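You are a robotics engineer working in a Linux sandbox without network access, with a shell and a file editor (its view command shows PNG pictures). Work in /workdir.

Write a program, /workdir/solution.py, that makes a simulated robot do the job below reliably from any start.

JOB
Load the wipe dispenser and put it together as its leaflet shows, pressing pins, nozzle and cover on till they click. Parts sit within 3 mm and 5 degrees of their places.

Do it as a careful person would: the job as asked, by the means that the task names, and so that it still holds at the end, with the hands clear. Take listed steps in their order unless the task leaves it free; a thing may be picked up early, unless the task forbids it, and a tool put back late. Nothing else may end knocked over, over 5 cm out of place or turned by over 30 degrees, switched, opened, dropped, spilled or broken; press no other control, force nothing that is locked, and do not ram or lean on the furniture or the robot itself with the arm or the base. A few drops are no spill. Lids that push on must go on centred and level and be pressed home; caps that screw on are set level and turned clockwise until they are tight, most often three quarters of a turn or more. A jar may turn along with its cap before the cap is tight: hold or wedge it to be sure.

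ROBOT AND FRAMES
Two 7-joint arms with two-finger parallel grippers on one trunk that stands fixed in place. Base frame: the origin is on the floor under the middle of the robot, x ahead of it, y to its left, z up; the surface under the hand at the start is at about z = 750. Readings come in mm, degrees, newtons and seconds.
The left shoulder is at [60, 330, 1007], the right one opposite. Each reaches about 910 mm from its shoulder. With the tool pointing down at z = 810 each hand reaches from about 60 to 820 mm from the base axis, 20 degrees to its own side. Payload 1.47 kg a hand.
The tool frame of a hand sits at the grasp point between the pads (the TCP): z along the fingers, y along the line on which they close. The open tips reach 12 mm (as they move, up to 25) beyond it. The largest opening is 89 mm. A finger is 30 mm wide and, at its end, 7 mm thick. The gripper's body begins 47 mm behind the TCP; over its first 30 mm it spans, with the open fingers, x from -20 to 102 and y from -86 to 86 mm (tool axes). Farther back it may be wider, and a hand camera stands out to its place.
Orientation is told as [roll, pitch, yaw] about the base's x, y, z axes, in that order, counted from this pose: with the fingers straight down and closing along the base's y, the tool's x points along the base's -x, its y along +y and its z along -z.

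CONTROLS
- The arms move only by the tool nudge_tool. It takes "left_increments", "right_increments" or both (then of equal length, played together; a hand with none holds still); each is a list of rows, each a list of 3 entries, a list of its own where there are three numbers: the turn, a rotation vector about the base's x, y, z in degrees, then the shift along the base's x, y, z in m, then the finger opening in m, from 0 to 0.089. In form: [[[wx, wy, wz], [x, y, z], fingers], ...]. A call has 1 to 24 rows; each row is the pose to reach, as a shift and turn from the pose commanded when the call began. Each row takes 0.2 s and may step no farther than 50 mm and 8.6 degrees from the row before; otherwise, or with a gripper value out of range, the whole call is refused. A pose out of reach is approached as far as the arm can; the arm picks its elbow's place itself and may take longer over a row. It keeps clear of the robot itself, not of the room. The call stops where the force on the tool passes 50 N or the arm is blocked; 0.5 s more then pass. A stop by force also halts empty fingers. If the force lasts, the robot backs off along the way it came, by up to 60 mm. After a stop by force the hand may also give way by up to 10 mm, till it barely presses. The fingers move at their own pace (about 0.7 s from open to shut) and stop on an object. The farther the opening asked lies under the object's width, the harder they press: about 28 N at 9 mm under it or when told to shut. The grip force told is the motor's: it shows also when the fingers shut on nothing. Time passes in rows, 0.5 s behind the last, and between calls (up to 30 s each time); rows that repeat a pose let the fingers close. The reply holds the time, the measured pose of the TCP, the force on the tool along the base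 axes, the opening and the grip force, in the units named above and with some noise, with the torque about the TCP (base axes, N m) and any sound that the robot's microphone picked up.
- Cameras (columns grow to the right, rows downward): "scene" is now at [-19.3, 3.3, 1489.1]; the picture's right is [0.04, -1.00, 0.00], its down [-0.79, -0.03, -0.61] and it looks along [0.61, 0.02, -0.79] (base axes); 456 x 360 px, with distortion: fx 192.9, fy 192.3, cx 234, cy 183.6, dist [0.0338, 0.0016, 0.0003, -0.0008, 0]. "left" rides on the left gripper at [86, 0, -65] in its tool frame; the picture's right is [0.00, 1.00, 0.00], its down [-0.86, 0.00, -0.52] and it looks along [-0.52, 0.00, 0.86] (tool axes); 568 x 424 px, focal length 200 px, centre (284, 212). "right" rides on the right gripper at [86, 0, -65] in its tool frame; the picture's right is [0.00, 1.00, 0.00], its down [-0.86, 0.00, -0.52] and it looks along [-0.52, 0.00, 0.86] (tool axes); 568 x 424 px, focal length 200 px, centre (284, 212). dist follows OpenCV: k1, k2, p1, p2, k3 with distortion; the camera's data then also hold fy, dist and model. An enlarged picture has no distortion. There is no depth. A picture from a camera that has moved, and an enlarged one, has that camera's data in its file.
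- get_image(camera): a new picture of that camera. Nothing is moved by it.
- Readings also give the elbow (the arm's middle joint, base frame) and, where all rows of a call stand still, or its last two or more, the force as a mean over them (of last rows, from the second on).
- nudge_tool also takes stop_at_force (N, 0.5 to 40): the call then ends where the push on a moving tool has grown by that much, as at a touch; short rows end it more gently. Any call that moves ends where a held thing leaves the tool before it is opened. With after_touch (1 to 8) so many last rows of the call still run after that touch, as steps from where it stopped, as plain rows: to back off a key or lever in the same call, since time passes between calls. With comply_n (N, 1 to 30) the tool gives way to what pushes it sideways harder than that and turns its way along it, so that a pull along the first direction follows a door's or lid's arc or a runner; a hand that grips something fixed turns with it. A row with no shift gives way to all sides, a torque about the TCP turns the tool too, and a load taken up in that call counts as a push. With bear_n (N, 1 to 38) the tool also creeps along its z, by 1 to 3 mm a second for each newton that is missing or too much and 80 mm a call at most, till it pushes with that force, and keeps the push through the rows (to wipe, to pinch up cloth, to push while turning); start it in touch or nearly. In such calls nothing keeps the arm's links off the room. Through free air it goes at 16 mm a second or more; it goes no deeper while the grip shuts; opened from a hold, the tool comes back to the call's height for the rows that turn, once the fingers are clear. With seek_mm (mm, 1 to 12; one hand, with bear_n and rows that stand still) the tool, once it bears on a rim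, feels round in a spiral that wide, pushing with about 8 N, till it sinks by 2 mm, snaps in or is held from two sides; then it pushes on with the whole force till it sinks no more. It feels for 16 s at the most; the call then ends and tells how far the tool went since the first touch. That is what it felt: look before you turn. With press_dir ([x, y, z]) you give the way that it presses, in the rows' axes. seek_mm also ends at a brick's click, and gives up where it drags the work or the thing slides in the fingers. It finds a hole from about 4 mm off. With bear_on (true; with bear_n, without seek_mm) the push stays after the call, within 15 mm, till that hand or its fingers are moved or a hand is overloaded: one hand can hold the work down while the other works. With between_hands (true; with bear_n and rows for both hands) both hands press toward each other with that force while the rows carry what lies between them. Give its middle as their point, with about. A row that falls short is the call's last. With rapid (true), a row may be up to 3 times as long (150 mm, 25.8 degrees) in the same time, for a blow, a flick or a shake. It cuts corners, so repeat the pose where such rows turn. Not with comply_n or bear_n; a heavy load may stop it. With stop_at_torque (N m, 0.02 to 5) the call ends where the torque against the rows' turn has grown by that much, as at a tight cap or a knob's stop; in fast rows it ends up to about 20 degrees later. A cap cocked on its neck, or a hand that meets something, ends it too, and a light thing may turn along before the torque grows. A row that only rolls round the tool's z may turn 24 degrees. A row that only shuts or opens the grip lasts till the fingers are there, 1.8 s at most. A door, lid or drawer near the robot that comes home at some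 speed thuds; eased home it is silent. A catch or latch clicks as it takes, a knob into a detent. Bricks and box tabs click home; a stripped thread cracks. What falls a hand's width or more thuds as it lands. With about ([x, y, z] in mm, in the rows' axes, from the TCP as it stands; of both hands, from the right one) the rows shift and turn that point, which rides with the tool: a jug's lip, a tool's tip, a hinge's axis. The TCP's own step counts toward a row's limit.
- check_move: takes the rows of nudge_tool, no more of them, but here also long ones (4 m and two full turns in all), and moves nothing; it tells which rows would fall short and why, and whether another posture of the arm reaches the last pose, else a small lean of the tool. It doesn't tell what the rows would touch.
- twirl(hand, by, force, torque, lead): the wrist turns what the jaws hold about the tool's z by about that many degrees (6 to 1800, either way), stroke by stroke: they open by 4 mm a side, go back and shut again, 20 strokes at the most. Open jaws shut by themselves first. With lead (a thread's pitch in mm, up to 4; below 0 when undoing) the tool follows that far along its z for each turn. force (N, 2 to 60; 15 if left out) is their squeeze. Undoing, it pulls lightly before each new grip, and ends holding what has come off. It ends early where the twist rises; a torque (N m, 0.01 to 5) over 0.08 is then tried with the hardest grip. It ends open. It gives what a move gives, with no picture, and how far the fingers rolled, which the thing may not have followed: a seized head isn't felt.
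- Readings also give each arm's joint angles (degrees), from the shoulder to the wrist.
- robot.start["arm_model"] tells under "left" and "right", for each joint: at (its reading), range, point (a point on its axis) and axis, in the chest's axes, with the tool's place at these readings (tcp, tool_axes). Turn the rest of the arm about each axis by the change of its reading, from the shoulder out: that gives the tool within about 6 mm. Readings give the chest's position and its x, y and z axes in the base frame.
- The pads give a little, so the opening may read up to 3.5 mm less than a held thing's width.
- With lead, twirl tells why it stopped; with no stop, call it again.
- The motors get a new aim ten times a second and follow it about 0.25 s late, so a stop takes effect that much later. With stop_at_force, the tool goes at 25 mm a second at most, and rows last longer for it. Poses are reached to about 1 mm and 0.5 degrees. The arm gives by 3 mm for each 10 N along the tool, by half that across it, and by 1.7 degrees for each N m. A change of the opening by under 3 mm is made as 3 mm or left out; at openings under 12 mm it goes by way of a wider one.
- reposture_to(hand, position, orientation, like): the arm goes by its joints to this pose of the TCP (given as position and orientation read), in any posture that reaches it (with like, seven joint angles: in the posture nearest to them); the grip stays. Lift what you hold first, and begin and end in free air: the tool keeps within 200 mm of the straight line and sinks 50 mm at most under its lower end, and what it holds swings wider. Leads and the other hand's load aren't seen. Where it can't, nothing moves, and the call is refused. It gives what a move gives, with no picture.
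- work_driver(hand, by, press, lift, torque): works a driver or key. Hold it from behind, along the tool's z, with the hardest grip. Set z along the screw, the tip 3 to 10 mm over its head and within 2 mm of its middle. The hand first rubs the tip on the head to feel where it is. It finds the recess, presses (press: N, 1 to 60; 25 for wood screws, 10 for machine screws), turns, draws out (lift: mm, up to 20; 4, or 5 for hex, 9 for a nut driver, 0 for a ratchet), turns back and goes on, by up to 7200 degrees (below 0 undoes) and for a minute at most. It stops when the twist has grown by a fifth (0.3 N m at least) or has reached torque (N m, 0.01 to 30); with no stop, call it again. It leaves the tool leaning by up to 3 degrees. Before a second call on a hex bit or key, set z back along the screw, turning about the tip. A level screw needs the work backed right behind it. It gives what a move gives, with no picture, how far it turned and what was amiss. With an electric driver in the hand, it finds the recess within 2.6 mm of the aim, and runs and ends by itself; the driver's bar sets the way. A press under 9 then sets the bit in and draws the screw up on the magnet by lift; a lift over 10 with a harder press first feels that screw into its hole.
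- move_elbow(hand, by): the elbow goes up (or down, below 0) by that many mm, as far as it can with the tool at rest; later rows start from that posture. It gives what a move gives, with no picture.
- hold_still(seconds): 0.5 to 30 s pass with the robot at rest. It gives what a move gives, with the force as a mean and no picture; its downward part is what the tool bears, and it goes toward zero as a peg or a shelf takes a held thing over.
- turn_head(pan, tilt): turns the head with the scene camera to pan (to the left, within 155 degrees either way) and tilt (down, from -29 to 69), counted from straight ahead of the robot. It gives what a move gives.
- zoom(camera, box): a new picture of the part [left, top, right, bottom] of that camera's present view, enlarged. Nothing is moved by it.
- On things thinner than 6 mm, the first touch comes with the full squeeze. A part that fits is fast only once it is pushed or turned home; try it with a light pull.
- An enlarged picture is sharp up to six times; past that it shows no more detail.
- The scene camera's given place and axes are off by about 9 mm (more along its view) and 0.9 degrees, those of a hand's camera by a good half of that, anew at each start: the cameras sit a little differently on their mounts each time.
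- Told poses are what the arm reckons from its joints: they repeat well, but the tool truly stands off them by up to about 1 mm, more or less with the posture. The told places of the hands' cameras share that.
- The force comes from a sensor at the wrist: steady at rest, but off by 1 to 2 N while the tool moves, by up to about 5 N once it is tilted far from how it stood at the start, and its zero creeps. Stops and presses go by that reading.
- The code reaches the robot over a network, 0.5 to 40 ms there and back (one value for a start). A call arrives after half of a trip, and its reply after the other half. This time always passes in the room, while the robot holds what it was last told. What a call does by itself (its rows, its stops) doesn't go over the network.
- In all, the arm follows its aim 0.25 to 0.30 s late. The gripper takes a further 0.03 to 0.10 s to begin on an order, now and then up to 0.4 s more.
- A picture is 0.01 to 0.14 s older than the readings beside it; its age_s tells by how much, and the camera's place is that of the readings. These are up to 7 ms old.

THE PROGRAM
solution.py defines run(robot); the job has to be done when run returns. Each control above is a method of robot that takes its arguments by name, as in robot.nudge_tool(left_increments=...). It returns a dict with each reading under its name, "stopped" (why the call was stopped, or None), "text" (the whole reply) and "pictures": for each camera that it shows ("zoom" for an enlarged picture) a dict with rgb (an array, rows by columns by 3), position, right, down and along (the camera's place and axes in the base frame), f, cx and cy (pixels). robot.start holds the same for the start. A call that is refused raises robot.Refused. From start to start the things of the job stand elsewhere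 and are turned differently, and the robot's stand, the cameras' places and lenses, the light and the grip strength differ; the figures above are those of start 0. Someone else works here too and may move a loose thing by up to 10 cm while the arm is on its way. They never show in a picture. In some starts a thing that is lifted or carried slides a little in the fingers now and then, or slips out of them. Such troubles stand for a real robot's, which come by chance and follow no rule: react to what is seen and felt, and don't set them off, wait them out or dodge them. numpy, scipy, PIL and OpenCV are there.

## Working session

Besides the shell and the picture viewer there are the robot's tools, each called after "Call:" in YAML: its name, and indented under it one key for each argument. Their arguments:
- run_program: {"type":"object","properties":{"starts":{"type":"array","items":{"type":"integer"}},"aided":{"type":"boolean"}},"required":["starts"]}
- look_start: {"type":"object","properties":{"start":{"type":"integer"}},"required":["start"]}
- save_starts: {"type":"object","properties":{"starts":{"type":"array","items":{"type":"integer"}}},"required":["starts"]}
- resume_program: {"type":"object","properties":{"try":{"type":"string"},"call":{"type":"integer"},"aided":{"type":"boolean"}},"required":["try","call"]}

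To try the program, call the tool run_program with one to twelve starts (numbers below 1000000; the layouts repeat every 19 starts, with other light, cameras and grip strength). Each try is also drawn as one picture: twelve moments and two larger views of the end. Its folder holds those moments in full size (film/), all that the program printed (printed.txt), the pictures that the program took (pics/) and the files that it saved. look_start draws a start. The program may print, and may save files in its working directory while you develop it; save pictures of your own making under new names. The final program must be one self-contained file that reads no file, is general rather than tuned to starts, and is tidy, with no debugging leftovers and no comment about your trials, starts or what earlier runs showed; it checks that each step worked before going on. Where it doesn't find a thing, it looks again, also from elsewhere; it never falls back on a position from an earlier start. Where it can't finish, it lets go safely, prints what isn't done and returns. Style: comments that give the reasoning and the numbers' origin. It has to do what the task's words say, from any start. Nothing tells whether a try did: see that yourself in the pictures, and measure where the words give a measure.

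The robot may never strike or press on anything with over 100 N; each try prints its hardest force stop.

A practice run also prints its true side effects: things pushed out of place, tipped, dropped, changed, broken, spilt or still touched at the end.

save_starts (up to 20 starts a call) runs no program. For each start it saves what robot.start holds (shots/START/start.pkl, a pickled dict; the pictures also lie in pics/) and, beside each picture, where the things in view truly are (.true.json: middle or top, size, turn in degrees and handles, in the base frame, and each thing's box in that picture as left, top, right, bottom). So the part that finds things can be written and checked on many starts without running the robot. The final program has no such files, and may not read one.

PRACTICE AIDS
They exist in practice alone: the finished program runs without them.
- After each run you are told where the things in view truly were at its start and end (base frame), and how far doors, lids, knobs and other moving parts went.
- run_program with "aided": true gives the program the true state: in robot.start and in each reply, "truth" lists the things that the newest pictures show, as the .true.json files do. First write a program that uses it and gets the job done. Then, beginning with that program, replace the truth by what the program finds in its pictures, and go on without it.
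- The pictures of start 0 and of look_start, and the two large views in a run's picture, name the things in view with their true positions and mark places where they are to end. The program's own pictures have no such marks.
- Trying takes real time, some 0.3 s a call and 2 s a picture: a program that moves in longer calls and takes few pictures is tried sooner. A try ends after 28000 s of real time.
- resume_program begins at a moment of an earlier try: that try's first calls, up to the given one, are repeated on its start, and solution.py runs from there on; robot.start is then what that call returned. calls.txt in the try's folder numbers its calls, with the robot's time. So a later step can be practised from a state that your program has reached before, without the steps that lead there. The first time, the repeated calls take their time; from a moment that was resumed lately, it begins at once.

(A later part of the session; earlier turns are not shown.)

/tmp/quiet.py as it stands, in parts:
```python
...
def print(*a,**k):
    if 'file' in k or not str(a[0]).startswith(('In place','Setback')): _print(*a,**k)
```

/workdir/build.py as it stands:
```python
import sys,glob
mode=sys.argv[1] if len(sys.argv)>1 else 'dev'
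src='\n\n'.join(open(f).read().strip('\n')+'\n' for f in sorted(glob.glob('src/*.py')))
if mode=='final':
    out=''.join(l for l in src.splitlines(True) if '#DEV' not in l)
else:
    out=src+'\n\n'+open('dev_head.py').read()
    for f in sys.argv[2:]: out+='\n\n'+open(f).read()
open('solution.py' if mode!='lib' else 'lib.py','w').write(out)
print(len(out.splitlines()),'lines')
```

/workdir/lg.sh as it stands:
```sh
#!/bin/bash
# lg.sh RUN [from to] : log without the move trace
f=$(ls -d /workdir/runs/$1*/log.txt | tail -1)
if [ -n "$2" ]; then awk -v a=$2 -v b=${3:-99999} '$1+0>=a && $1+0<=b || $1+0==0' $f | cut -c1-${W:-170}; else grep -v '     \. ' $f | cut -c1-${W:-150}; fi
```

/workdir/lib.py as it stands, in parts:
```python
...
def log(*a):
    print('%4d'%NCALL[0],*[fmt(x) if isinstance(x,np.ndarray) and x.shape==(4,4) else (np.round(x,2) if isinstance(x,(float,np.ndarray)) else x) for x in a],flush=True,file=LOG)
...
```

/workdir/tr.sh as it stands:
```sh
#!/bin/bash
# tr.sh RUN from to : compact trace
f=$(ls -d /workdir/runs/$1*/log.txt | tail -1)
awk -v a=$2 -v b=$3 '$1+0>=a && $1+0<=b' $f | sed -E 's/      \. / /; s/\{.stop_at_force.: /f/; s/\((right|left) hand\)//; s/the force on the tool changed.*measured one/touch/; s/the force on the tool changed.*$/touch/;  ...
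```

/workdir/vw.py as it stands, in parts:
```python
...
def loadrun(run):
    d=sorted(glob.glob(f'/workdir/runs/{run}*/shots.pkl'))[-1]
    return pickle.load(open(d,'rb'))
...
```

```bash
cd /workdir; cat v.py; ls runs/053_start183/pics | wc -l; ls runs/053_start183/pics | sort -n | tail -50 | tr '\n' ' '; cat src/c_vision.py
```

```text
import sys; sys.path.insert(0,'/workdir')
from vw import *
ims=[]
for a in sys.argv[3:]:
    run,cs=a.split(':'); D=loadrun(run)['shots']
    for c in map(int,cs.split(',')):
        for i,p in enumerate(D):
            if p['call']==c:
                s=mkshot(p); last={}
                for n,T,q in p['marks']: last[(n,tuple((T[:3,3]/15).round()))]=(n,T,q)
                ims.append(draw(s,[(SH[n],T) for n,T,q in last.values()],label='%s c%d %s'%(run[-2:],p['call'],' '.join('%.2f'%q for _,_,q in last.values() if q is not None))))
sheet(ims,cols=min(int(sys.argv[1]),len(ims)),scale=float(sys.argv[2]))
320
487_zoom.json 487_zoom.png 488_zoom.json 488_zoom.png 489_zoom.json 489_zoom.png 490_zoom.json 490_zoom.png 493_zoom.json 493_zoom.png 497_zoom.json 497_zoom.png 498_zoom.json 498_zoom.png 499_zoom.json 499_zoom.png 500_zoom.json 500_zoom.png 503_zoom.json 503_zoom.png 508_zoom.json 508_zoom.png 509_zoom.json 509_zoom.png 510_zoom.json 510_zoom.png 511_zoom.json 511_zoom.png 514_zoom.json 514_zoom.png 518_zoom.json 518_zoom.png 519_zoom.json 519_zoom.png 520_zoom.json 520_zoom.png 521_zoom.json 521_zoom.png 524_zoom.json 524_zoom.png 528_zoom.json 528_zoom.png 529_zoom.json 529_zoom.png 530_zoom.json 530_zoom.png 531_zoom.json 531_zoom.png 535_zoom.json 535_zoom.png # ---------------------------------------------------------------- pictures and model fits

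PICTURE = np.array([568, 424])
MOUNT = pose((86, 0, -65), roll=-31.15, yaw=90)  # a hand camera (right, down, along) as told
SHADE = 0.35  # weight of brightness beside tint: shadows change the former, hardly the latter
GRAIN = 1.5  # grey levels by which neighbouring pixels differ even after smoothing


def colours(rgb):
    """Per pixel (log R/G, log B/G, weighted log brightness); +4 calms the grain in the dark."""
    x = rgb.astype(np.float32) + 4
    return np.dstack([np.log(x[..., 0] / x[..., 1]), np.log(x[..., 2] / x[..., 1]),
                      SHADE * np.log(x.mean(2))])


def pick_pixels(image, uv):
    """Interpolated values at picture coordinates, which count from the picture's corner."""
    uv = (uv - 0.5).astype(np.float32)
    return cv2.remap(image, uv[..., 0], uv[..., 1], cv2.INTER_LINEAR,
                     borderMode=cv2.BORDER_REPLICATE)


class Shot:
    """One picture of a hand camera; `screens` are the (shape, pose) pairs that may hide things.

    The camera's place is reckoned from the told tool pose, so that what is measured in
    the picture shares the small errors of the poses to which the arm is then sent."""

    def __init__(self, picture, arm, screens=()):
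        self.rgb = cv2.GaussianBlur(picture['rgb'].astype(np.float32), (0, 0), 0.7)
        self.f, self.centre = picture['f'], np.array([picture['cx'], picture['cy']])
        self.arm, self.tool, self.screens = arm, arm.tool, list(screens)

    @property
    def camera(self):
        return self.tool @ self.arm.mount

    @cached_property
    def colours(self):
        return colours(self.rgb)

    def project(self, points):
        local = apply(inverse(self.camera), points)
        depth = np.maximum(local[..., 2], 1.0)
        return self.centre + self.f * local[..., :2] / depth[..., None], depth

    def inside(self, uv, border=4):
        return ((uv > border) & (uv < np.array(self.rgb.shape[1::-1]) - border)).all(-1)

    def hidden(self, points, others=(), grow=1.0):
        out = np.zeros(len(points), bool)
        for shape, T in [*self.screens, *others]:
            out |= shape.crossing(T, self.camera[:3, 3], points, grow) < 1
        return out


class Edges:
    """The edges that a shape at a pose should show in a shot: its outline and its rims."""

    def __init__(self, shot, shape, T, others=()):
        self.shot, self.shape = shot, shape
        p, t, length, n0, n1, rim = shape.samples
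        eye = shot.camera[:3, 3]
        sight = apply(inverse(T), eye) - p
        f0, f1 = (n0 * sight).sum(1), (n1 * sight).sum(1)
        keep = np.flatnonzero(np.where(rim, f0 > 0.2 * np.linalg.norm(sight, axis=1), f0 * f1 < 0))
        keep = keep[shot.inside(shot.project(apply(T, p[keep]))[0])]
        world = apply(T, p[keep])
        own = shape.crossing(T, eye, world, -0.1)
        keep = keep[np.where(rim[keep], own > 1, np.isinf(own)) & ~shot.hidden(world, others)]
        self.local, self.rim, self.length = p[keep] @ shape.strain, rim[keep], length[keep]
        self.world = apply(T, self.local)
        self.uv, depth = shot.project(self.world)
        self.scale = shot.f / depth  # pixels per mm
        way = shot.project(apply(T, self.local + 0.5 * t[keep]))[0] - self.uv
        self.length = self.length * np.linalg.norm(way, axis=1) / (0.5 * self.scale)
        normal = way[:, ::-1] * (1, -1) / (np.linalg.norm(way, axis=1, keepdims=True) + 1e-9)
        outward = np.abs(f1[keep, None]) * n0[keep] + np.abs(f0[keep, None]) * n1[keep]
        outward /= np.linalg.norm(outward, axis=1, keepdims=True) + 1e-9
        out = shot.project(apply(T, self.local + 0.5 * outward))[0] - self.uv
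        self.normal = normal * np.where((normal * out).sum(1) < 0, -1, 1)[:, None]

    def strength(self, inner, outer):
        """How much a step from colour inner to outer looks like one of these edges.

        An outline has the part's tint on its inner side; a rim is any step in brightness."""
        rim = self.rim.reshape((-1,) + (1,) * (inner.ndim - 2))
        off_in, off_out = (np.linalg.norm(c[..., :2] - self.shape.tint, axis=-1) for c in (inner, outer))
        slack = 0.12 + 0.4 * norm(self.shape.tint)
        gate = np.clip(2 - off_in / slack, 0.1, 1) * np.clip(1 + (off_out - off_in) / 0.08, 0.1, 1)
        step = np.linalg.norm(outer - inner, axis=-1)
        return np.where(rim, step, step * gate)

    def search(self, reach):
        """For each sample the way (pixels along its normal) to the edge, and that edge's strength."""
        wide = np.maximum(reach * self.scale, 2.0)
        steps = np.arange(-int(wide.max()) - 4, int(wide.max()) + 5, dtype=float)
        uv = self.uv[:, None] + steps[:, None] * self.normal[:, None]
        aside = 1.2 * self.normal[:, None, ::-1] * (1, -1)
        rgb = sum(pick_pixels(self.shot.rgb, uv + k * aside) for k in (-1, 0, 1)) / 3
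        c = colours(rgb)
        grain = GRAIN / (4 + (rgb[:, :-4] + rgb[:, 4:]).mean(2) / 2)
        strength = np.maximum(self.strength(c[:, :-4], c[:, 4:]) - grain, 0) + 1e-4
        place = steps[2:-2]
        best = np.argmax(np.sqrt(strength) * np.exp(-0.5 * (place / wide[:, None]) ** 2)
                         * (np.abs(place) <= wide[:, None]), 1)
        # Logarithms draw a blurred edge toward its dark side, so its exact place is
        # taken from the plain colour step, by a parabola through the steepest slope.
        rows = np.arange(len(best))
        way = rgb[rows, best + 4] - rgb[rows, best]
        slope = np.einsum('ijk,ik->ij', rgb[:, 3:-1] - rgb[:, 1:-3], way)
        near = np.clip(best[:, None] + np.arange(-1, 2), 1, len(place) - 2)
        peak = near[rows, np.argmax(slope[rows[:, None], near], 1)]
        a, b, d = (slope[rows, peak + k] for k in (-1, 0, 1))
        fine = np.clip(0.5 * (a - d) / np.minimum(a - 2 * b + d, -1e-6), -1, 1)
        return place[peak] + fine, strength[rows, best]

    def sensitivity(self, origin):
        """Pixels along the normals per mm of shift and per degree of turn about origin."""
        R = self.shot.camera[:3, :3]
        ray = (self.uv - self.shot.centre) / self.shot.f
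        push = (np.column_stack([self.normal, -(self.normal * ray).sum(1)]) @ R.T) * self.scale[:, None]
        return np.hstack([push, np.radians(np.cross(self.world - origin, push))])

    def best_shift(self, reach, plane):
        """The shift, up to reach along the plane's two axes, that lays the most samples on edges.
        Of shifts that do about equally well, as along a lone edge, the shortest wins."""
        scale = float(np.median(self.scale))
        stride = max(scale * reach / 14, 1.0)
        soft = cv2.GaussianBlur(self.shot.colours, (0, 0), 0.7 * stride)
        line = np.arange(-reach * scale, reach * scale + 1, stride) / scale
        steps = np.stack(np.meshgrid(line, line), -1).reshape(-1, 2)
        uv = self.shot.project(self.world[:, None] + steps @ plane.T)[0]
        across = (1 + stride) * self.normal[:, None]
        strength = self.strength(pick_pixels(soft, uv - across), pick_pixels(soft, uv + across))
        scores = self.length @ np.sqrt(np.minimum(strength, 0.4))
        return plane @ steps[np.argmax(scores * (1 - 0.04 * ((steps / reach) ** 2).sum(1)))]


EDGE_MIN = 0.025  # colour steps under this are the pattern of the wood
FREE = (30, 30, 30, 30, 30, 30)  # how far a pose may be off: mm along, degrees about x, y, z


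def weigh(edges, gap, strength, reach):
    """Weights that mute faint edges and those much farther off than the search expects.

    Neighbouring samples err alike, so a quarter span of edge counts as one measurement."""
    tolerance = np.maximum(0.35 * reach * edges.scale, 0.7)
    return (4 * edges.length / edges.shape.span * np.clip(strength / EDGE_MIN - 0.7, 0, 1)
            / (1 + (gap / tolerance) ** 2) ** 2 / tolerance ** 2)


def fit(shape, T, shots, slack=FREE, others=(), reach=3.0, shift=0.0, axes=np.eye(3)):
    """Moves the pose T till the shape's edges lie on those in the shots.

    slack tells, along and about `axes`, how far T may be off; reach is the first search
    width at the edges, after a coarse shift of up to `shift`. Returns the pose and the
    share of the visible edges that then lie on a real one."""
    first = T
    frame = np.kron(np.eye(2), axes)
    prior = frame @ np.diag(1 / np.square(np.array(slack, float))) @ frame.T
    if shift:
        edges = Edges(shots[0], shape, T, others)
        if len(edges.uv) < 8:
            return T, 0.0
        plane, sight = shots[0].camera[:3, :2], apply(T, shape.middle) - shots[0].camera[:3, 3]
        if slack[2] < 3 and axes[2, 2] > 0.99:  # a thing of known height keeps it
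            plane = plane - np.outer(sight, plane[2] / sight[2])
        first = T = moved(T, edges.best_shift(shift, plane))
    for width in np.geomspace(reach, 0.6, 8):
        origin = apply(T, shape.middle)
        gone = np.r_[origin - apply(first, shape.middle), offset(first, T)[1]]
        H, g = prior.copy(), -prior @ gone
        if shape.round:  # its spin can't be seen
            H[3:, 3:] += 10 * np.outer(T[:3, 2], T[:3, 2])
        for shot in shots:
            edges = Edges(shot, shape, T, others)
            if len(edges.uv) >= 8:
                gap, strength = edges.search(width)
                J, w = edges.sensitivity(origin), weigh(edges, gap, strength, width)
                H += J.T @ (w[:, None] * J)
                g += J.T @ (w * gap)
        step = np.linalg.solve(H, g)
        T = moved(T, turn=step[3:])
        T[:3, 3] += origin + step[:3] - apply(T, shape.middle)
    shares = [support(shape, T, shot, others, 0.5 * len(shots)) for shot in shots]
    return T, min((share for share in shares if share is not None), default=0.0)


def better(*fits):
    """Of these (pose, support) pairs the best supported one."""
    return max(fits, key=lambda result: result[1])


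def support(shape, T, shot, others, within):
    """The share of the shape's visible edges that the shot shows `within` so many mm, or a pixel.

    One view fits to 0.5 mm; each further one disagrees with it by about as much again.
    None if too little of the shape is in sight to tell."""
    edges = Edges(shot, shape, T, others)
    if edges.length.sum() < 1.2 * shape.span:
        return None
    gap, strength = edges.search(within + 0.4)
    good = (np.abs(gap) < np.maximum(within * edges.scale, 1.0)) & (strength > EDGE_MIN)
    return float(edges.length[good].sum() / edges.length.sum())


def calibrate(arm, views):
    """Finds how the camera sits on its mount from (shot, pose of the case fitted in it) pairs.

    With the right mount all views agree on one upright pose of the case, but for the half
    millimetre by which each posture puts the tool off. Unless that is allowed for, it is
    taken for a roll of the camera. Returns the pose and the remaining scatter in mm."""
    marks = []
    for shot, T in views:
        edges = Edges(shot, CASE, T)
        gap, strength = edges.search(0.6)
        marks.append((shot, edges, edges.uv + gap[:, None] * edges.normal,
                      np.sqrt(weigh(edges, gap, strength, 0.6))))
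    start = arm.mount
    mean = np.mean([T[:3, 3] for _, T in views], 0)
    yaw = heading(views[0][1][:3, 0])

    def misses(x):
        """x: the mount's shift and turn, the case's shift and yaw, and a shift for each view."""
        arm.mount = start @ moved(np.eye(4), x[:3], x[3:6])
        case, out = pose(mean + x[6:9], yaw=yaw + x[9]), [x[:3] / 10, x[3:6], x[10:] / 0.5]
        for (shot, edges, uv, w), own in zip(marks, x[10:].reshape(-1, 3)):
            out.append(w * ((shot.project(apply(case, edges.local) + own)[0] - uv) * edges.normal).sum(1))
        return np.concatenate(out)

    x = np.zeros(10 + 3 * len(views))
    for _ in range(3):
        r = misses(x)
        J = np.transpose([(misses(x + 1e-3 * d) - r) / 1e-3 for d in np.eye(len(x))])
        x -= np.linalg.lstsq(J, r, rcond=None)[0]
    r = misses(x)
    scatter = np.sqrt(r @ r / sum((w * e.scale) @ (w * e.scale) for _, e, _, w in marks))
    return pose(mean + x[6:9], yaw=yaw + x[9]), float(scatter)
```

```bash
cd /workdir; python3 build.py lib; python3 v.py 3 0.8 053_start183:259,273,275,276,286,317
```

```text
2248 lines
```

View /workdir/pics/m1.png

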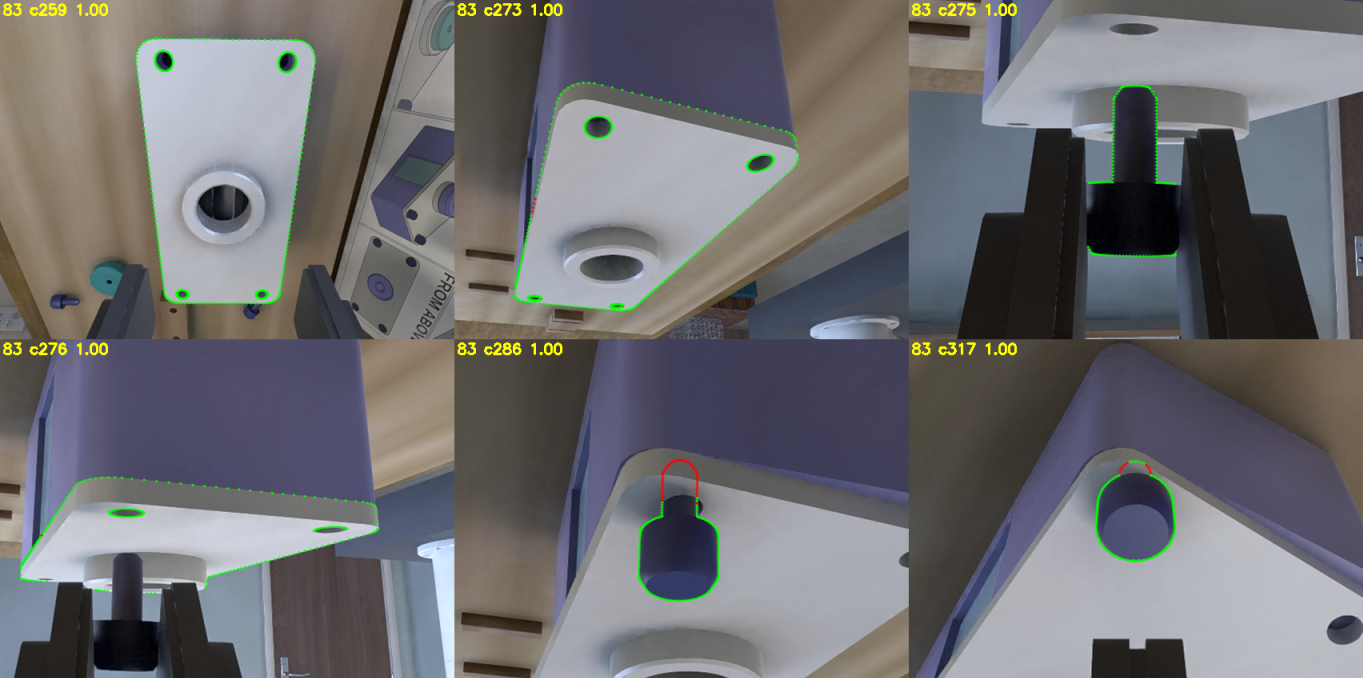

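```bash
cd /workdir; ls runs/053_start183/film; python3 - <<'E'
from PIL import Image
import glob
im=Image.open('/workdir/runs/053_start183/film.png'); print(im.size)
for f in sorted(glob.glob('/workdir/runs/053_start183/film/*')): print(f, Image.open(f).size if f.endswith('png') or f.endswith('jpg') else '')
E
W=200 ./tr.sh 053_start183 300 350 | grep -v 'l 3\|r 3 '
```

```text
00_0s.png
01_25s.png
02_63s.png
03_97s.png
04_125s.png
05_181s.png
06_230s.png
07_323s.png
08_402s.png
09_498s.png
10_689s.png
11_730s.png
(1280, 1000)
/workdir/runs/053_start183/film/00_0s.png (640, 400)
/workdir/runs/053_start183/film/01_25s.png (640, 400)
/workdir/runs/053_start183/film/02_63s.png (640, 400)
/workdir/runs/053_start183/film/03_97s.png (640, 400)
/workdir/runs/053_start183/film/04_125s.png (640, 400)
/workdir/runs/053_start183/film/05_181s.png (640, 400)
/workdir/runs/053_start183/film/06_230s.png (640, 400)
/workdir/runs/053_start183/film/07_323s.png (640, 400)
/workdir/runs/053_start183/film/08_402s.png (640, 400)
/workdir/runs/053_start183/film/09_498s.png (640, 400)
/workdir/runs/053_start183/film/10_689s.png (640, 400)
/workdir/runs/053_start183/film/11_730s.png (640, 400)
 300 press 874.1 [-1.54 0.1 11.62] [-0.3 0.2] False
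 301 press 874.1 [-3.03 0.72 14.77] [-0.3 0.2] False
 302 press 874.0 [-2.67 0.69 17.07] [-0.4 0.2] False
 302 press 881.4 [-0.26 -0.19 0.85] [0. 0.] False
 303 press 881.2 [ 0.08 -0.2 2.7 ] [-0.8 0.1] False
 304 press 881.0 [-0.96 -0.85 5.61] [-0.7 0.1] False
 305 press 880.2 [-0.04 0.04 6.76] [-0.8 0. ] False
 306 press 880.0 [-2.12 -0.54 9.48] [-0.4 -0.1] False
 307 press 879.6 [-1.96 -0.75 11.41] [-0.5 -0.2] False
 308 press 879.2 [-1.35 -0.72 12.36] [-0.6 -0.2] False
 309 press 878.8 [-2.31 -1.35 14.89] [-0.6 0. ] False
 310 press 878.4 [-2.89 -0.62 16.56] [-0.6 -0.1] False
 311 press 878.0 [-4.13 -1.21 19.01] [-0.4 -0.3] False
 312 press 874.8 [-0.16 -0.13 15.57] [-0.7 -0.6] True
 313 r 6 [627.2 -65.7 925.3 | -0.9 -0.0 119.8] F [0.15 0.1 0.18] w 0.0 22.7 
 314 l 6 [598.7 70.5 924.6 | 1.1 -30.3 -90.7] F [-0.15 -0.45 -0.42] w 0.0 23.1 
 315 l 0 reposture [350.2 350.1 1040.2 | 0.1 -0.2 -90.0] F [ 0.6 -0.7 -0.5] w 0.0 22.3 
 317 in case [75.5 28.7 62.0 | 0.3 0.2 0.0] 1.0
 317 STATE 8
 317 pick corner pin left [411.3 -142.7 789.0 | 0.0 53.0 177.7] 16 32 8.5
 318 r 0 reposture [349.7 -350.1 1040.2 | -0.2 0.1 89.8] F [0. 0.2 0. ] w 0.0 22.8 
 320 l 0 reposture [331.1 -140.2 859.6 | -0.4 53.0 177.6] F [ 0.1 -0.3 -0.4] w 0.0 23.1 
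 322 far [448.3 -147.4 769.8 | -177.2 90.0 0.8] 1.0
 323 l 4 [389.5 -144.7 805.7 | 0.2 53.1 177.9] F [ 0.42 -0.29 -0.93] w 32.0 0.1 
 324 near [447.6 -147.4 770.8 | -178.0 90.0 -0.1] 0.97
 326 l 7 f4.0} [411.7 -146.1 790.3 | 0.2 53.1 177.9] F [ 0.1 -0.3 -0.7] w 32.0 0.0 
 327 l 4 [411.8 -146.2 789.3 | 0.2 53.1 177.9] F [ 0.13 -0.18 -0.64] w 15.6 27.8 
 327 gripped 15.6 27.8 [-0.34 0.14 0.63]
 328 l 6 [411.4 -146.2 829.5 | 0.1 53.1 177.9] F [ 0.16 -0.09 -0.6 ] w 15.6 28.2 
 330 l 0 reposture [582.4 -58.9 945.6 | 0.2 -36.8 29.9] F [ 0.1 -0.3 -0.8] w 15.6 28.2 
 332 in hand [ 0.08 -0.06 0.69] [ 0.04 -0.18 -0.03] 0.95
 333 track [600.6 12.7 760.1 | -0.0 -0.0 -89.7] 0.19 1
 334 l 0 reposture [349.6 350.0 1040.1 | 0.2 0.1 -89.9] F [ 0.3 -0.2 -0.3] w 15.6 28.4 
 336 r 0 reposture [617.2 -58.5 1087.0 | -0.1 11.8 -75.2] F [0.5 0. 0.1] w 0.0 22.7 
 338 track [602.9 11.5 765.2 | 0.0 0.0 -93.6] 0.97 1
 339 track [602.9 11.5 765.2 | 0.0 0.0 -93.4] 0.95 1
 340 r 0 reposture [349.8 -349.8 1039.7 | -0.2 -0.1 89.9] F [0.8 0.4 0.1] w 0.0 23.1 
 342 l 0 reposture [581.9 -56.0 950.3 | 0.3 -36.6 26.3] F [ 0.2 -0.3 -0.6] w 15.6 28.0 
 344 in hand [ 0.11 -0.05 0.78] [ 0.01 -0.12 -0.01] 0.96
 345 track [604.1 9.5 763.7 | 0.0 0.0 -93.9] 0.37 1
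 346 l 4 [551.8 -70.3 889.3 | 0.1 -37.1 26.5] F [-0.23 -0.15 -0.64] w 15.6 27.9 
 347 in hand [ 0.1 -0.04 0.77] [ 0.06 -0.23 -0.04] 0.94
 348 track [604.1 9.7 763.2 | 0.0 0.0 -93.6] 0.41 2
 349 aligned (0, 0) [-0.09 0.37 0.08]
 350 l 6 f3} [553.2 -70.2 877.3 | 0.4 -36.7 26.4] F [-0.3 -0.1 0.3] w 15.6 27.4 stop 6 : touch
 350 lowered corner pin True 13.52 [-0.3 -0.1 0.3]
```

```bash
cd /workdir; cat t_l1.py; W=130 ./lg.sh 053_start188 | grep -v 'press\|spot\|found\|slot' | sed -n 1,110p; sed -n 245,262p src/g_plan.py
```

```text
from vw import *
D=loadrun('053_start183')['shots']; S=pickle.load(open('runs/053_start183/state08.pkl','rb'))
case=[T for n,T,i in S['parts'] if n=='case'][0]; lid=case@pose((0,0,66)); pin=(PIN,case@pose((75,29,62)))
ims=[]
for p in D:
    if p['call'] in (286,317,333,345):
        s=mkshot(p); best=(None,0)
        for a,b in itertools.product((0,-3.5),(0,3,-3)):
            piv=pose((75,29,6)); G=lid@piv@pose(yaw=a,pitch=b)@inverse(piv)
            r=fit(LID,G,[s],(2,2,2,3,3,3),[pin],reach=3)
            if r[1]>best[1]: best=r
            if p['call']<320: print(p['call'],a,b,fmt(inverse(case)@r[0]),r[1])
        T=best[0] if best[0] is not None else lid
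        print(p['call'],'best',fmt(inverse(case)@T),best[1]); ims.append(draw(s,[(LID,lid if p['call']<320 else T),(CASE,case)][:1],[pin],str(p['call'])))
sheet(ims,cols=4,scale=0.7)
  26 calibrated left 6 [550.3 10.2 760.6 | 0.0 0.0 -89.9] 0.12 [3.7 -5.7 4.1 | -0.2 -0.4 0.3]
  46 calibrated right 6 [549.3 11.1 761.1 | 0.0 0.0 -89.9] 0.13 [0.6 -3.4 -4.0 | 0.1 0.6 0.2]
  46 first sighting [550.7 9.9 760.8 | 0.0 0.0 -89.9] True
  46 STATE -1
  62 STATE 0
  62 pick moisture pad left [610.5 225.8 792.4 | -0.2 -0.0 -89.9] 57.0 73.0 0
  65 far [609.9 225.0 767.7 | -0.1 -0.0 -89.8] 1.0
  67 near [609.9 225.0 767.4 | -0.1 -0.1 -89.8] 1.0
  70 gripped 53.6 6.1 [-0.37  0.16 -0.53]
  75 in hand [-0.07 -0.08  0.03] [-0.12 -0.02 -0.02] 1.0
  76 track [550.1 10.3 760.5 | -0.0 0.0 -89.9] 1.0 1
  78 in hand [-0.03 -0.12  0.04] [-0.02 -0.06  0.01] 1.0
  79 aligned (0, 0) [-0.19 -0.31 -0.53]
  81 lowered moisture pad True -0.67 [-0.3  0.4  0.6]
  84 in case [0.7 0.9 11.2 | 0.2 0.7 -0.2] 0.95
  84 STATE 1
  84 pick wipe refill right [424.8 186.6 787.1 | 0.0 -0.0 -107.8] 55.0 71.0 0
  89 far [423.1 186.9 761.1 | -0.0 0.0 72.2] 1.0
  91 near [423.1 186.9 760.9 | -0.0 0.1 72.2] 1.0
  94 gripped 56.0 7.8 [-0.17 -0.03  0.12]
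  99 in hand [0.03 0.05 0.34] [ 0.1  -0.11  0.13] 1.0
 100 track [549.4 11.1 760.8 | 0.0 0.0 -89.9] 1.0 1
 102 in hand [0.   0.07 0.36] [ 0.16 -0.09  0.13] 1.0
 103 aligned (0, 0) [ 0.45  0.   -0.41]
 105 lowered wipe refill True -0.39 [0.2 0.  0.8]
 108 in case [0.1 0.4 21.6 | 0.1 -0.3 -0.1] 0.98
 108 STATE 2
 108 pick wipe refill left [510.3 225.5 787.0 | -0.0 -0.0 -89.9] 55.0 71.0 0
 113 far [509.9 225.7 761.0 | -0.0 0.1 -89.8] 1.0
 115 near [509.8 225.7 760.6 | -0.1 0.1 -89.9] 1.0
 118 gripped 56.0 8.0 [-0.57  0.26 -0.43]
 123 in hand [-0.24 -0.21  0.66] [-0.2  -0.25 -0.07] 0.99
 124 track [550.3 10.2 760.4 | -0.0 0.0 -89.8] 1.0 1
 126 in hand [-0.28 -0.21  0.64] [-0.21 -0.28 -0.06] 1.0
 127 aligned (0, 0) [ 0.1   0.11 -0.22]
 128 lowered wipe refill True -0.38 [0.2 0.1 1. ]
 131 in case [0.2 0.4 37.4 | 0.0 -0.4 -179.9] 1.0
 131 STATE 3
 131 pick weight plate left [377.2 -76.8 790.5 | 0.1 -0.0 -150.0] 24 40 0
 134 far [377.7 -76.8 760.3 | -0.1 0.0 30.0] 0.94
 136 near [377.6 -76.6 760.5 | -0.1 -0.0 30.3] 0.96
 139 gripped 24.1 27.7 [-0.17  0.64 -0.11]
 144 in hand [-0.47 -0.17  0.58] [ 0.06 -0.15  0.08] 0.94
 145 track [550.0 9.9 760.4 | -0.0 -0.0 -89.9] 0.99 1
 147 in hand [-0.69 -0.14  0.56] [ 0.11 -0.5   0.04] 0.94
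 148 aligned (0, 0) [-0.02 -0.14  0.09]
 149 lowered weight plate True -0.19 [ 0.4 -0.3 -0.7]
 152 in case [-0.3 0.1 53.4 | -0.1 -0.0 180.0] 0.97
 152 STATE 4
 152 pick side window left [505.1 337.3 831.6 | 1.2 -0.2 -179.7] 4 20 2.5
 155 far [504.6 335.6 760.7 | -1.9 0.5 0.2] 0.89
 157 near [504.5 335.5 761.0 | -1.8 0.8 -0.1] 1.0
 160 gripped 4.0 25.3 [ 0.1   0.51 -0.54]
 164 in hand [-0.01 -0.03 -0.59] [ 0.01 -0.   -0.  ] 0.93
 165 track [550.4 9.9 760.3 | -0.0 -0.0 -89.9] 1.0 1
 167 in hand [ 0.02 -0.05 -0.31] [-0.02 -0.01 -0.03] 0.98
 168 track [550.4 9.9 760.4 | -0.0 -0.0 -89.9] 1.0 2
 169 aligned (0, 0) [-0.12 -0.07 -0.32]
 171 lowered side window False 2.12 [ 0.4 -0.5  0.1]
 174 in case [-0.1 36.1 12.1 | 0.0 0.0 179.6] 0.98
 174 STATE 5
 174 pick side window left [505.3 377.3 831.6 | 0.8 -0.4 -179.6] 4 20 2.5
 177 far [504.8 375.9 760.7 | -1.7 0.8 -0.2] 0.86
 179 near [504.8 375.8 761.3 | -1.6 0.9 -0.2] 0.9
 182 gripped 4.0 25.6 [-0.39  0.11 -0.26]
 186 in hand [0.03 0.01 0.71] [-0.03  0.01 -0.03] 0.95
 187 track [550.2 10.3 760.5 | 0.0 0.0 -89.8] 1.0 1
 189 in hand [ 0.03 -0.01 -0.1 ] [-0.05  0.   -0.03] 0.96
 190 track [550.3 10.2 760.2 | 0.0 0.1 -89.8] 1.0 2
 195 aligned (0, 0) [-0.18 -0.22 -0.27]
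 197 lowered side window False 2.27 [0.3 0.  0.4]
 200 in case [-0.3 -36.4 11.8 | 0.0 0.1 179.8] 1.0
 200 STATE 6
 200 pick lid right [621.9 -232.3 794.6 | 0.0 -3.9 -173.8] 48 64 0
 205 far [618.6 -232.1 758.1 | 0.5 3.4 6.4] 0.99
 207 near [618.6 -232.1 757.9 | 0.4 3.5 6.3] 1.0
 210 gripped 48.0 27.8 [-0.35 -0.07 -0.52]
 215 in hand [0. 0. 0.] [0. 0. 0.] 0.45
 216 track [549.3 11.0 760.8 | 0.0 0.0 -90.0] 0.99 1
 218 in hand [0. 0. 0.] [0. 0. 0.] 0.45
 219 aligned (0, 0) [0.1  0.4  0.12]
 220 lowered lid True 8.68 [ 0.9 -0.2 -0.1]
 221 lowered lid True 8.18 [ 1.  -0.8  0.4]
 224 in hand [0. 0. 0.] [0. 0. 0.] 0.45
 225 track [549.5 11.1 761.0 | -0.0 0.0 -90.0] 1.0 1
 227 in hand [0. 0. 0.] [0. 0. 0.] 0.45
 228 aligned (0, 0) [ 0.6   0.21 -0.23]
 229 lowered lid True 8.43 [ 0.  -0.2  0.6]
 230 lowered lid True 8.33 [0.  0.  0.3]
 233 in hand [0. 0. 0.] [0. 0. 0.] 0.45
 234 track [549.1 10.9 760.9 | -0.0 0.0 -89.9] 0.99 1
 236 in hand [0. 0. 0.] [0. 0. 0.] 0.45
 237 aligned (1, 0) [-0.32  0.26 -0.23]
 238 lowered lid True 8.33 [ 1.4 -0.1  0.2]
 239 lowered lid True 8.43 [ 1.8 -0.2  0.4]
 242 in hand [0. 0. 0.] [0. 0. 0.] 0.45
 243 track [548.3 11.2 761.3 | 0.0 0.0 -89.9] 1.0 1
 245 in hand [0. 0. 0.] [0. 0. 0.] 0.45
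 246 aligned (-1, 0) [ 0.01 -0.32  0.03]
 247 lowered lid True 8.27 [ 0.  -0.2  0.5]
 248 lowered lid True 8.17 [-0.1 -0.2  0.6]
 251 in hand [0. 0. 0.] [0. 0. 0.] 0.45
 252 track [549.4 10.9 761.0 | -0.0 0.0 -90.0] 0.99 1
 254 in hand [0. 0. 0.] [0. 0. 0.] 0.45
 255 aligned (0, 1) [-0.22  0.04  0.16]
 256 lowered lid True 7.54 [ 0.  -0.7  0.5]
 257 lowered lid True 7.14 [ 0.  -1.   0.6]
 260 in hand [0. 0. 0.] [0. 0. 0.] 0.45
 261 track [549.4 10.9 761.1 | -0.0 0.0 -90.0] 1.0 1
 263 in hand [0. 0. 0.] [0. 0. 0.] 0.45

        # On its way it may graze something by 3 mm: it then turns about the fingertips.
        shifts = [pose(yaw=yaw)[:3, 0] * way for yaw in range(0, 360, 10) for way in (35, 70, 110, 150)]
        shifts = [shift for shift in shifts if scene.inset(part.middle + shift) > 20 and space(shift) > 0
                  and all(space(k * shift) > min(space(0 * UP), 0) - 3 for k in np.linspace(0.1, 0.9, 9))]
        for shift in sorted(shifts, key=worth, reverse=True)[:12]:
            # The lid's middle is open.
            for along in ((0, 40, -40) if shape.span > 60 else (0,))[shape is LID:]:
                point = apply(part.pose, shape.middle + (along, 0, 0))
                point[2] += 100 * (1 - shape.crossing(part.pose, point + 100 * UP, point[None], 0.1)[0])
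                if touch := self.to_touch(part, point, scene.arms, (0, 15, 30), shift):
                    return (*touch, shift)
        return None

    def stopover(self, arm, part, grasp, goal):
        """A tool pose at which to lay the held part on the board, so that it can be taken to goal
        from there; failing that, any free one."""
        scene, shape, tool, width = self.scene, part.shape, inverse(part.local), grasp.width
```

```bash
cd /workdir; W=130 ./lg.sh 053_start188 | grep -v 'press\|spot\|found\|slot\|in hand \[0. 0. 0.\]' | awk '$1>=263' | grep -v ' far \| near \|gripped\|in hand' | sed -n 1,90p; python3 v.py 3 0.8 053_start188:207,215,216,218,224,227
```

```text
 264 aligned (0, -1) [ 0.04 -0.07  0.21]
 265 lowered lid True 7.49 [-0.1 -0.5  0.8]
 266 lowered lid True 7.49 [ 0.5 -0.2  0.7]
 270 track [549.5 11.1 761.1 | 0.0 0.0 -89.9] 0.99 1
 273 aligned (1, 1) [-0.06 -0.59 -0.28]
 274 lowered lid True 6.18 [0.7 0.2 1. ]
 275 lowered lid True 6.18 [0.7 0.1 0.8]
 279 track [549.2 11.0 761.0 | 0.0 0.0 -89.9] 1.0 1
 282 aligned (-1, -1) [-0.14 -0.12  0.1 ]
 283 lowered lid True 7.61 [0.1 0.2 0.8]
 284 lowered lid True 7.51 [ 0.1 -0.1  0.8]
 288 track [549.3 11.0 761.4 | -0.0 0.0 -89.9] 1.0 1
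 291 aligned (1, -1) [-0.3   0.27  0.23]
 292 lowered lid True 7.57 [0.7 2.3 0.3]
 293 lowered lid True 7.47 [0.6 1.3 0.9]
 297 track [549.2 10.8 760.8 | -0.0 0.0 -89.9] 0.98 1
 300 aligned (-1, 1) [-0.19  0.12 -0.36]
 301 lowered lid True 8.76 [ 0.2 -0.1  1.2]
 302 lowered lid True 8.76 [ 0.7 -0.1  0.8]
 310 staged [454.5 210.8 760.8 | 0.0 0.0 -0.1]
 310 pick lid left [454.5 210.8 797.5 | -0.0 0.0 -60.1] 48 64 0
 326 track [549.8 10.4 760.4 | -0.0 0.0 -89.8] 0.86 1
 329 aligned (0, 0) [-0.51 -0.07  0.17]
 330 lowered lid True -0.07 [-0.1  0.   0.8]
 333 track [550.5 10.0 760.3 | -0.0 -0.0 -89.8] 0.99 1
 334 in case [-0.0 0.0 65.9 | 0.0 0.1 -179.9] 1.0
 334 STATE 7
 334 pick corner pin right [401.7 7.8 789.1 | 0.0 45.0 -52.4] 16 32 8.5
 350 track [549.1 10.6 760.8 | -0.0 0.0 -89.8] 0.99 1
 353 track [549.1 10.6 760.9 | -0.1 0.0 -89.9] 1.0 2
 354 aligned (0, 0) [ 0.02 -0.25 -0.28]
 355 lowered corner pin True 11.88 [ 0.3 -0.4  0.5]
 360 stuck 6.08 5.9
 364 in case [76.0 31.2 68.3 | -1.5 -1.4 -165.0] 0.97
 398 in case [74.0 31.7 61.8 | -0.1 0.3 -0.0] 1.0
 401 track [554.9 13.5 759.5 | -0.0 0.0 -90.9] 0.23 1
 402 in case [74.3 32.2 61.8 | -0.1 0.0 -0.0] 1.0
 405 track [557.3 11.9 760.0 | 0.0 -0.0 -93.7] 0.98 1
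 406 in case [74.5 29.2 62.0 | -0.2 0.1 -0.0] 1.0
 406 STATE 8
 406 pick corner pin right [402.5 43.2 789.2 | -0.0 45.0 -76.5] 16 32 8.5
 420 track [556.9 12.5 760.6 | -0.0 -0.0 -93.6] 0.98 1
 423 track [556.8 12.5 760.6 | -0.1 -0.0 -93.6] 1.0 2
 424 aligned (0, 0) [-0.14 -0.2  -0.51]
 425 lowered corner pin True 12.51 [ 0.7 -0.1  0.4]
 428 stuck 8.61 3.87
 432 in case [74.3 -28.9 70.4 | 0.6 -0.5 -135.0] 1.0
 461 in case [74.4 -28.7 61.9 | -0.4 -0.0 0.0] 1.0
 461 STATE 9
 461 pick corner pin right [520.6 -367.7 786.8 | 0.0 0.0 -169.4] 16 32 None
 477 staged [596.9 -240.7 768.8 | 90.0 89.9 -149.9]
 477 pick corner pin right [579.1 -210.0 789.2 | 0.0 45.0 120.1] 16 32 8.5
 492 track [557.4 13.4 760.7 | -0.0 0.0 -93.5] 1.0 1
 495 track [557.4 13.4 760.6 | -0.1 0.0 -93.5] 1.0 2
 496 aligned (0, 0) [ 0.16  0.16 -0.3 ]
 497 lowered corner pin True 12.2 [ 0.8 -0.2  0.2]
 505 stuck 9.3 14.23
 509 in case [-75.2 28.4 71.1 | -0.3 -0.6 -165.0] 1.0
 537 in case [-74.3 29.9 61.8 | 0.0 0.5 0.0] 0.98
 537 STATE 10
 537 drag corner pin [664.9 -4.2 768.8 | 179.8 90.0 -29.7] [ -51.3  -140.95    0.  ]
 546 RETRY the corner pin lies where the fingers do not fit
 551 pick corner pin left [649.3 -14.5 786.7 | -0.0 -0.0 17.0] 18 34 None
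 569 staged [603.3 -149.3 768.8 | 90.0 89.9 -89.9]
 569 pick corner pin left [567.8 -149.4 789.2 | 0.0 45.0 -179.9] 16 32 8.5
 584 track [558.6 12.2 760.1 | -0.0 0.0 -93.4] 0.99 1
 587 track [558.5 12.6 760.3 | -0.1 0.1 -93.4] 0.99 2
 589 aligned (0, 0) [ 0.2  -0.36 -0.34]
 590 lowered corner pin True 12.04 [ 0.5 -0.1 -0.8]
 594 stuck 6.74 3.45
 598 in case [-74.2 -29.6 68.6 | -0.9 0.5 -0.0] 1.0
 628 in case [-75.6 -29.4 61.9 | -0.1 0.3 0.0] 0.98
 628 STATE 11
 628 pick nozzle right [349.0 -241.7 794.8 | 0.0 -0.0 -170.7] 38 54 3
 644 track [558.5 12.9 761.1 | -0.0 0.0 -93.5] 1.0 1
 647 track [558.4 13.0 761.2 | -0.0 -0.0 -93.5] 0.98 2
 648 aligned (0, 0) [ 0.09  0.16 -0.12]
 649 lowered nozzle False 2.72 [ 0.3 -0.1 -0.3]
 652 in case [0.5 -0.1 81.2 | 0.0 -0.1 -45.0] 0.96
 670 in case [-0.3 -0.4 80.0 | 0.6 -1.0 -0.0] 0.98
 670 STATE 12
 670 pick nozzle cover right [424.0 -304.7 801.8 | -0.0 -0.0 -40.0] 18 34 3
 684 track [558.2 12.8 761.0 | -0.0 -0.0 -93.5] 1.0 1
 687 track [558.1 12.7 761.0 | 0.0 0.0 -93.5] 0.99 2
 688 aligned (0, 0) [-0.2   0.42 -0.72]
 689 lowered nozzle cover False 2.72 [ 0.3  0.  -0.4]
 692 in case [0.1 0.6 89.1 | -0.1 0.2 -135.0] 1.0
 707 in case [-0.1 0.2 87.8 | -0.0 0.2 -0.0] 1.0
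 707 STATE 13
 710 real 1928.94
```

View /workdir/pics/m1.png

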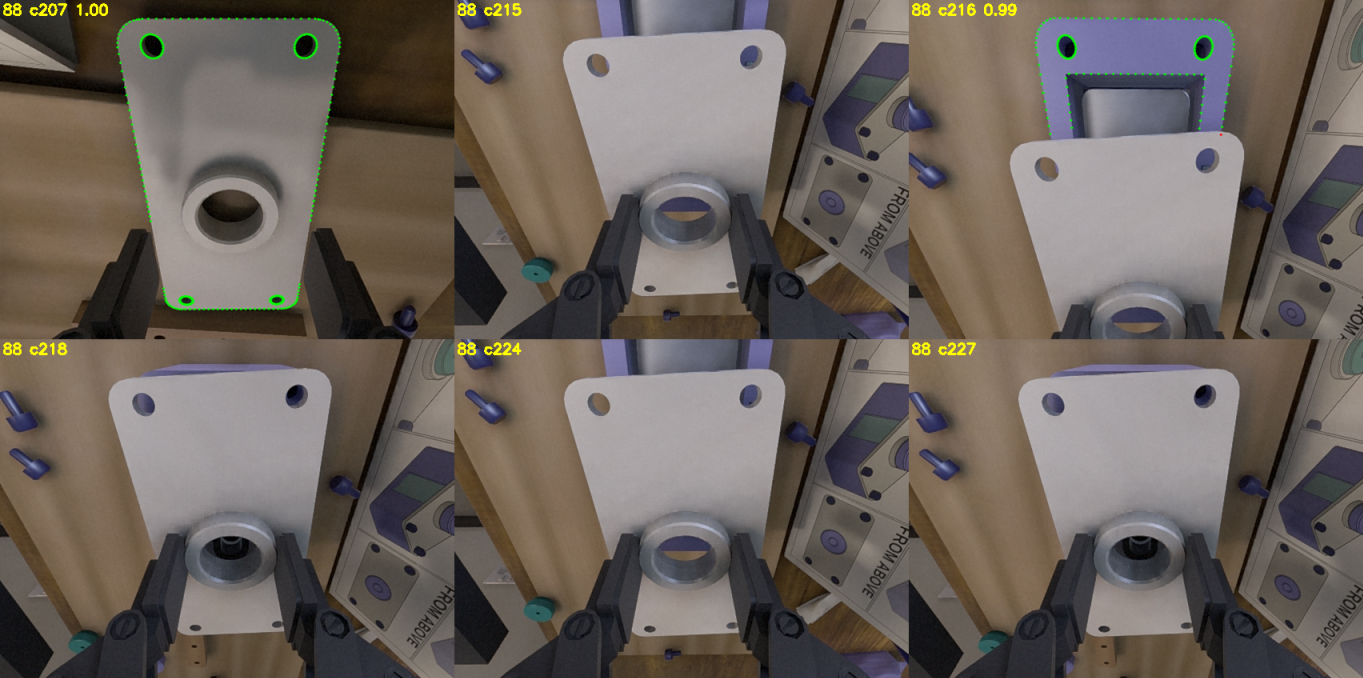

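```bash
cd /workdir; cat vw.py; cat > t_mv.py <<'E'
import glob,re,numpy as np
rows=[]
for f in sorted(glob.glob('runs/0[345]*/log.txt')):
    L=open(f).read().split('\n'); last=None; pend=None; state=None
    for l in L:
        m=re.match(r'\s*(\d+) STATE (\d+)',l)
        if m: state=int(m[2])
        m=re.match(r'\s*(\d+) pick corner pin (\w+) \[.*\| (\S+) (\S+) (\S+)\]',l)
        if m: arm=m[2]
        m=re.match(r'\s*(\d+) track \[(\S+) (\S+) (\S+) \| \S+ \S+ (\S+)\] (\S+)',l)
        if m and float(m[6])>0.75:
            p=np.array([float(m[i]) for i in (2,3,5)])
            if pend: rows.append((*pend,*(p-last))); pend=None
            last=p
        m=re.match(r'\s*(\d+) stuck (\S+) (\S+)',l)
        if m and last is not None: pend=(f.split('/')[1],int(m[1]),state,arm,float(m[2]),float(m[3]))
print(len(rows))
h=np.array([r[4] for r in rows]); d=np.array([abs(r[8]) for r in rows]); s=np.array([r[2] or 0 for r in rows])
for lo,hi in ((0,5),(5,6),(6,7),(7,8),(8,9),(9,10),(10,20)):
    k=(h>=lo)&(h<hi); print(lo,hi,k.sum(),(d[k]>0.6).sum())
for st in (7,8,9,10): print(st,(s==st).sum(),(d[s==st]>0.6).sum())
for r in rows:
    if abs(r[8])>0.6: print(r[:4],np.round(r[4:],1))
E
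python3 t_mv.py
cat > t_l2.py <<'E'
from vw import *
D=loadrun('053_start188')['shots']
for p in D:
    if p['call']==207: T0=p['marks'][-1][1]
E
W=200 ./tr.sh 053_start188 207 215;  W=200 ./tr.sh 053_start188 354 364
```

```text
import sys,pickle,glob,importlib
from lib import *
import lib
from pk import sheet
SH={v.name:v for v in vars(lib).values() if isinstance(v,Shape)}
class FA: pass
def loadrun(run):
    d=sorted(glob.glob(f'/workdir/runs/{run}*/shots.pkl'))[-1]
    return pickle.load(open(d,'rb'))
def mkshot(p,mount=None):
    a=FA(); a.tool=p['tool']; a.mount=p['mount'] if mount is None else mount; a.side=p['side']
    rgb=cv2.imdecode(p['jpg'],1)
    scr=[(fingers(round(p['opening'])) if n=='fingers' else SH[n],T) for n,T in p['screens']]
    s=Shot(dict(rgb=rgb,f=p['f'],cx=p['cx'],cy=p['cy']),a,scr); s.raw=rgb; s.p=p
    return s
def draw(shot,items,others=(),label=''):
    im=(255*(shot.raw/255)**0.75).astype(np.uint8).copy()
    for sh,T in items:
        e=Edges(shot,sh,T,others)
        if len(e.uv)==0: continue
        g,st=e.search(0.9); good=(np.abs(g)<np.maximum(0.5*e.scale,1))&(st>EDGE_MIN)
        for (u,v),g in zip(e.uv,good): cv2.circle(im,(int(u*16-8),int(v*16-8)),14,(0,255,0) if g else (255,0,0),-1,cv2.LINE_AA,4)
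    cv2.putText(im,label,(3,18),0,0.6,(255,255,0),2)
    return im
if __name__=='__main__':
    D=loadrun(sys.argv[1])['shots']; sel=sys.argv[2]
    if sel.startswith('c'):
        a,b=map(int,sel[1:].split(':')); idx=[i for i,p in enumerate(D) if a<=p['call']<=b]
    else: idx=eval(f'list(range(len(D)))[{sel}]') if ':' in sel else eval(f'[{sel}]')
    ims=[]
    for i in idx:
        p=D[i]; s=mkshot(p); last={}
        for n,T,q in p['marks']: last[(n,tuple((T[:3,3]/15).round()))]=(n,T,q)
        ims.append(draw(s,[(SH[n],T) for n,T,q in last.values()],label='%d c%d %s %s'%(i,p['call'],p['side'][0],' '.join('%.2f'%q for _,_,q in last.values() if q is not None))))
    cols=int(sys.argv[3]) if len(sys.argv)>3 else 4
    sheet(ims,cols=min(cols,len(ims)),scale=float(sys.argv[4]) if len(sys.argv)>4 else 0.7)
187
0 5 0 0
5 6 13 0
6 7 47 3
7 8 51 4
8 9 44 0
9 10 30 1
10 20 2 0
7 48 4
8 47 3
9 45 1
10 44 0
('036_start124', 286, 7, 'right') [ 7.8  4.6 -0.9  0.3  0.8]
('036_start129', 302, 8, 'right') [ 7.6  3.5  0.1 -2.1 -0.7]
('036_start131', 369, 9, 'left') [ 6.2  5.9 -1.8  0.3 -1.3]
('042_start141', 967, 7, 'left') [ 7.6  6.5 -1.7  0.5  1.8]
('042_start141', 1023, 8, 'right') [ 7.5  5.8 -0.4 -1.  -1.1]
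('047_start174', 329, 8, 'left') [ 9.2 14.7 -1.6 -0.5  0.8]
('053_start183', 282, 7, 'right') [ 6.5  3.7  3.9  1.8 -3.6]
('053_start188', 360, 7, 'right') [ 6.1  5.9  8.2  1.3 -3.8]
 207 near [618.6 -232.1 757.9 | 0.4 3.5 6.3] 1.0
 208 r 3 [621.7 -232.0 813.9 | -0.5 -3.4 -173.8] F [ 0.35 -0.09 0.49] w 62.4 0.1 
 209 r 7 f4.0} [621.2 -232.0 795.0 | -0.5 -3.4 -173.8] F [0.2 0. 0.4] w 62.4 0.0 
 210 r 4 [621.2 -232.0 795.1 | -0.5 -3.4 -173.8] F [ 0.27 -0.07 0.62] w 48.0 27.8 
 210 gripped 48.0 27.8 [-0.35 -0.07 -0.52]
 211 r 6 [620.7 -232.0 835.0 | -0.5 -3.4 -173.8] F [-0.01 -0.16 -0.47] w 48.0 27.9 
 212 r 4 [621.1 -232.3 900.3 | -0.5 -3.4 -173.8] F [-0.02 -0.11 -0.26] w 48.0 27.6 
 213 r 0 reposture [549.9 -29.0 903.0 | 0.0 0.1 -89.8] F [ 0.1 -0.1 -0.6] w 48.0 27.0 
 214 r 3 [550.2 -29.3 903.2 | 0.0 0.1 -89.9] F [ 0.17 -0.26 -0.57] w 48.0 27.2 
 215 in hand [0. 0. 0.] [0. 0. 0.] 0.45
 354 r 3 [584.0 -84.4 878.4 | -0.5 -45.4 105.4] F [ 0.36 -0.27 0.42] w 15.6 28.0 
 354 aligned (0, 0) [ 0.02 -0.25 -0.28]
 355 r 6 f3} [584.0 -84.5 870.0 | -0.5 -45.4 105.4] F [ 0.3 -0.4 0.5] w 15.6 28.3 stop 6 : touch
 355 lowered corner pin True 11.88 [ 0.3 -0.4 0.5]
 355 press 870.0 [-0.06 -0.13 0.08] [0. 0.] False
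 356 r 3 [584.0 -84.6 870.0 | -0.6 -45.5 105.6] F [-0.79 -1.1 3.5 ] w 15.6 28.2 
 356 press 870.0 [-1.15 -0.83 3.08] [ 0. -0.1] False
 357 r 3 [583.8 -84.7 869.3 | -0.9 -45.6 105.7] F [-0.48 -1.09 5.6 ] w 15.6 28.2 
 357 press 869.3 [-0.84 -0.82 5.18] [-0.2 -0.2] False
 358 r 3 [583.9 -84.7 868.8 | -0.9 -45.6 105.8] F [-0.81 -1.25 7.35] w 15.6 27.9 
 358 press 868.8 [-1.17 -0.98 6.93] [-0.1 -0.2] False
 359 r 3 [583.6 -84.7 868.0 | -1.3 -45.8 106.0] F [-0.12 -0.25 9.7 ] w 15.6 27.9 
 359 press 868.0 [-0.48 0.02 9.28] [-0.4 -0.2] False
 360 r 3 [583.5 -84.8 864.2 | -1.2 -45.6 105.9] F [1.85 0.6 6.32] w 15.6 27.9 
 360 press 864.2 [1.49 0.87 5.9 ] [-0.5 -0.3] False
 360 stuck 6.08 5.9
 361 r 2 [583.5 -84.8 864.2 | -1.2 -45.6 105.8] F [0.7 0. 1.1] w 15.6 27.4 
 362 r 4 [583.1 -84.5 864.2 | -1.0 -45.7 105.8] F [0.43 0.15 0.99] w 35.6 0.0 
 363 r 7 [583.2 -84.6 934.2 | -1.0 -45.6 105.8] F [ 0.3 -0.52 0.71] w 35.6 0.2 
 364 in case [76.0 31.2 68.3 | -1.5 -1.4 -165.0] 0.97
```

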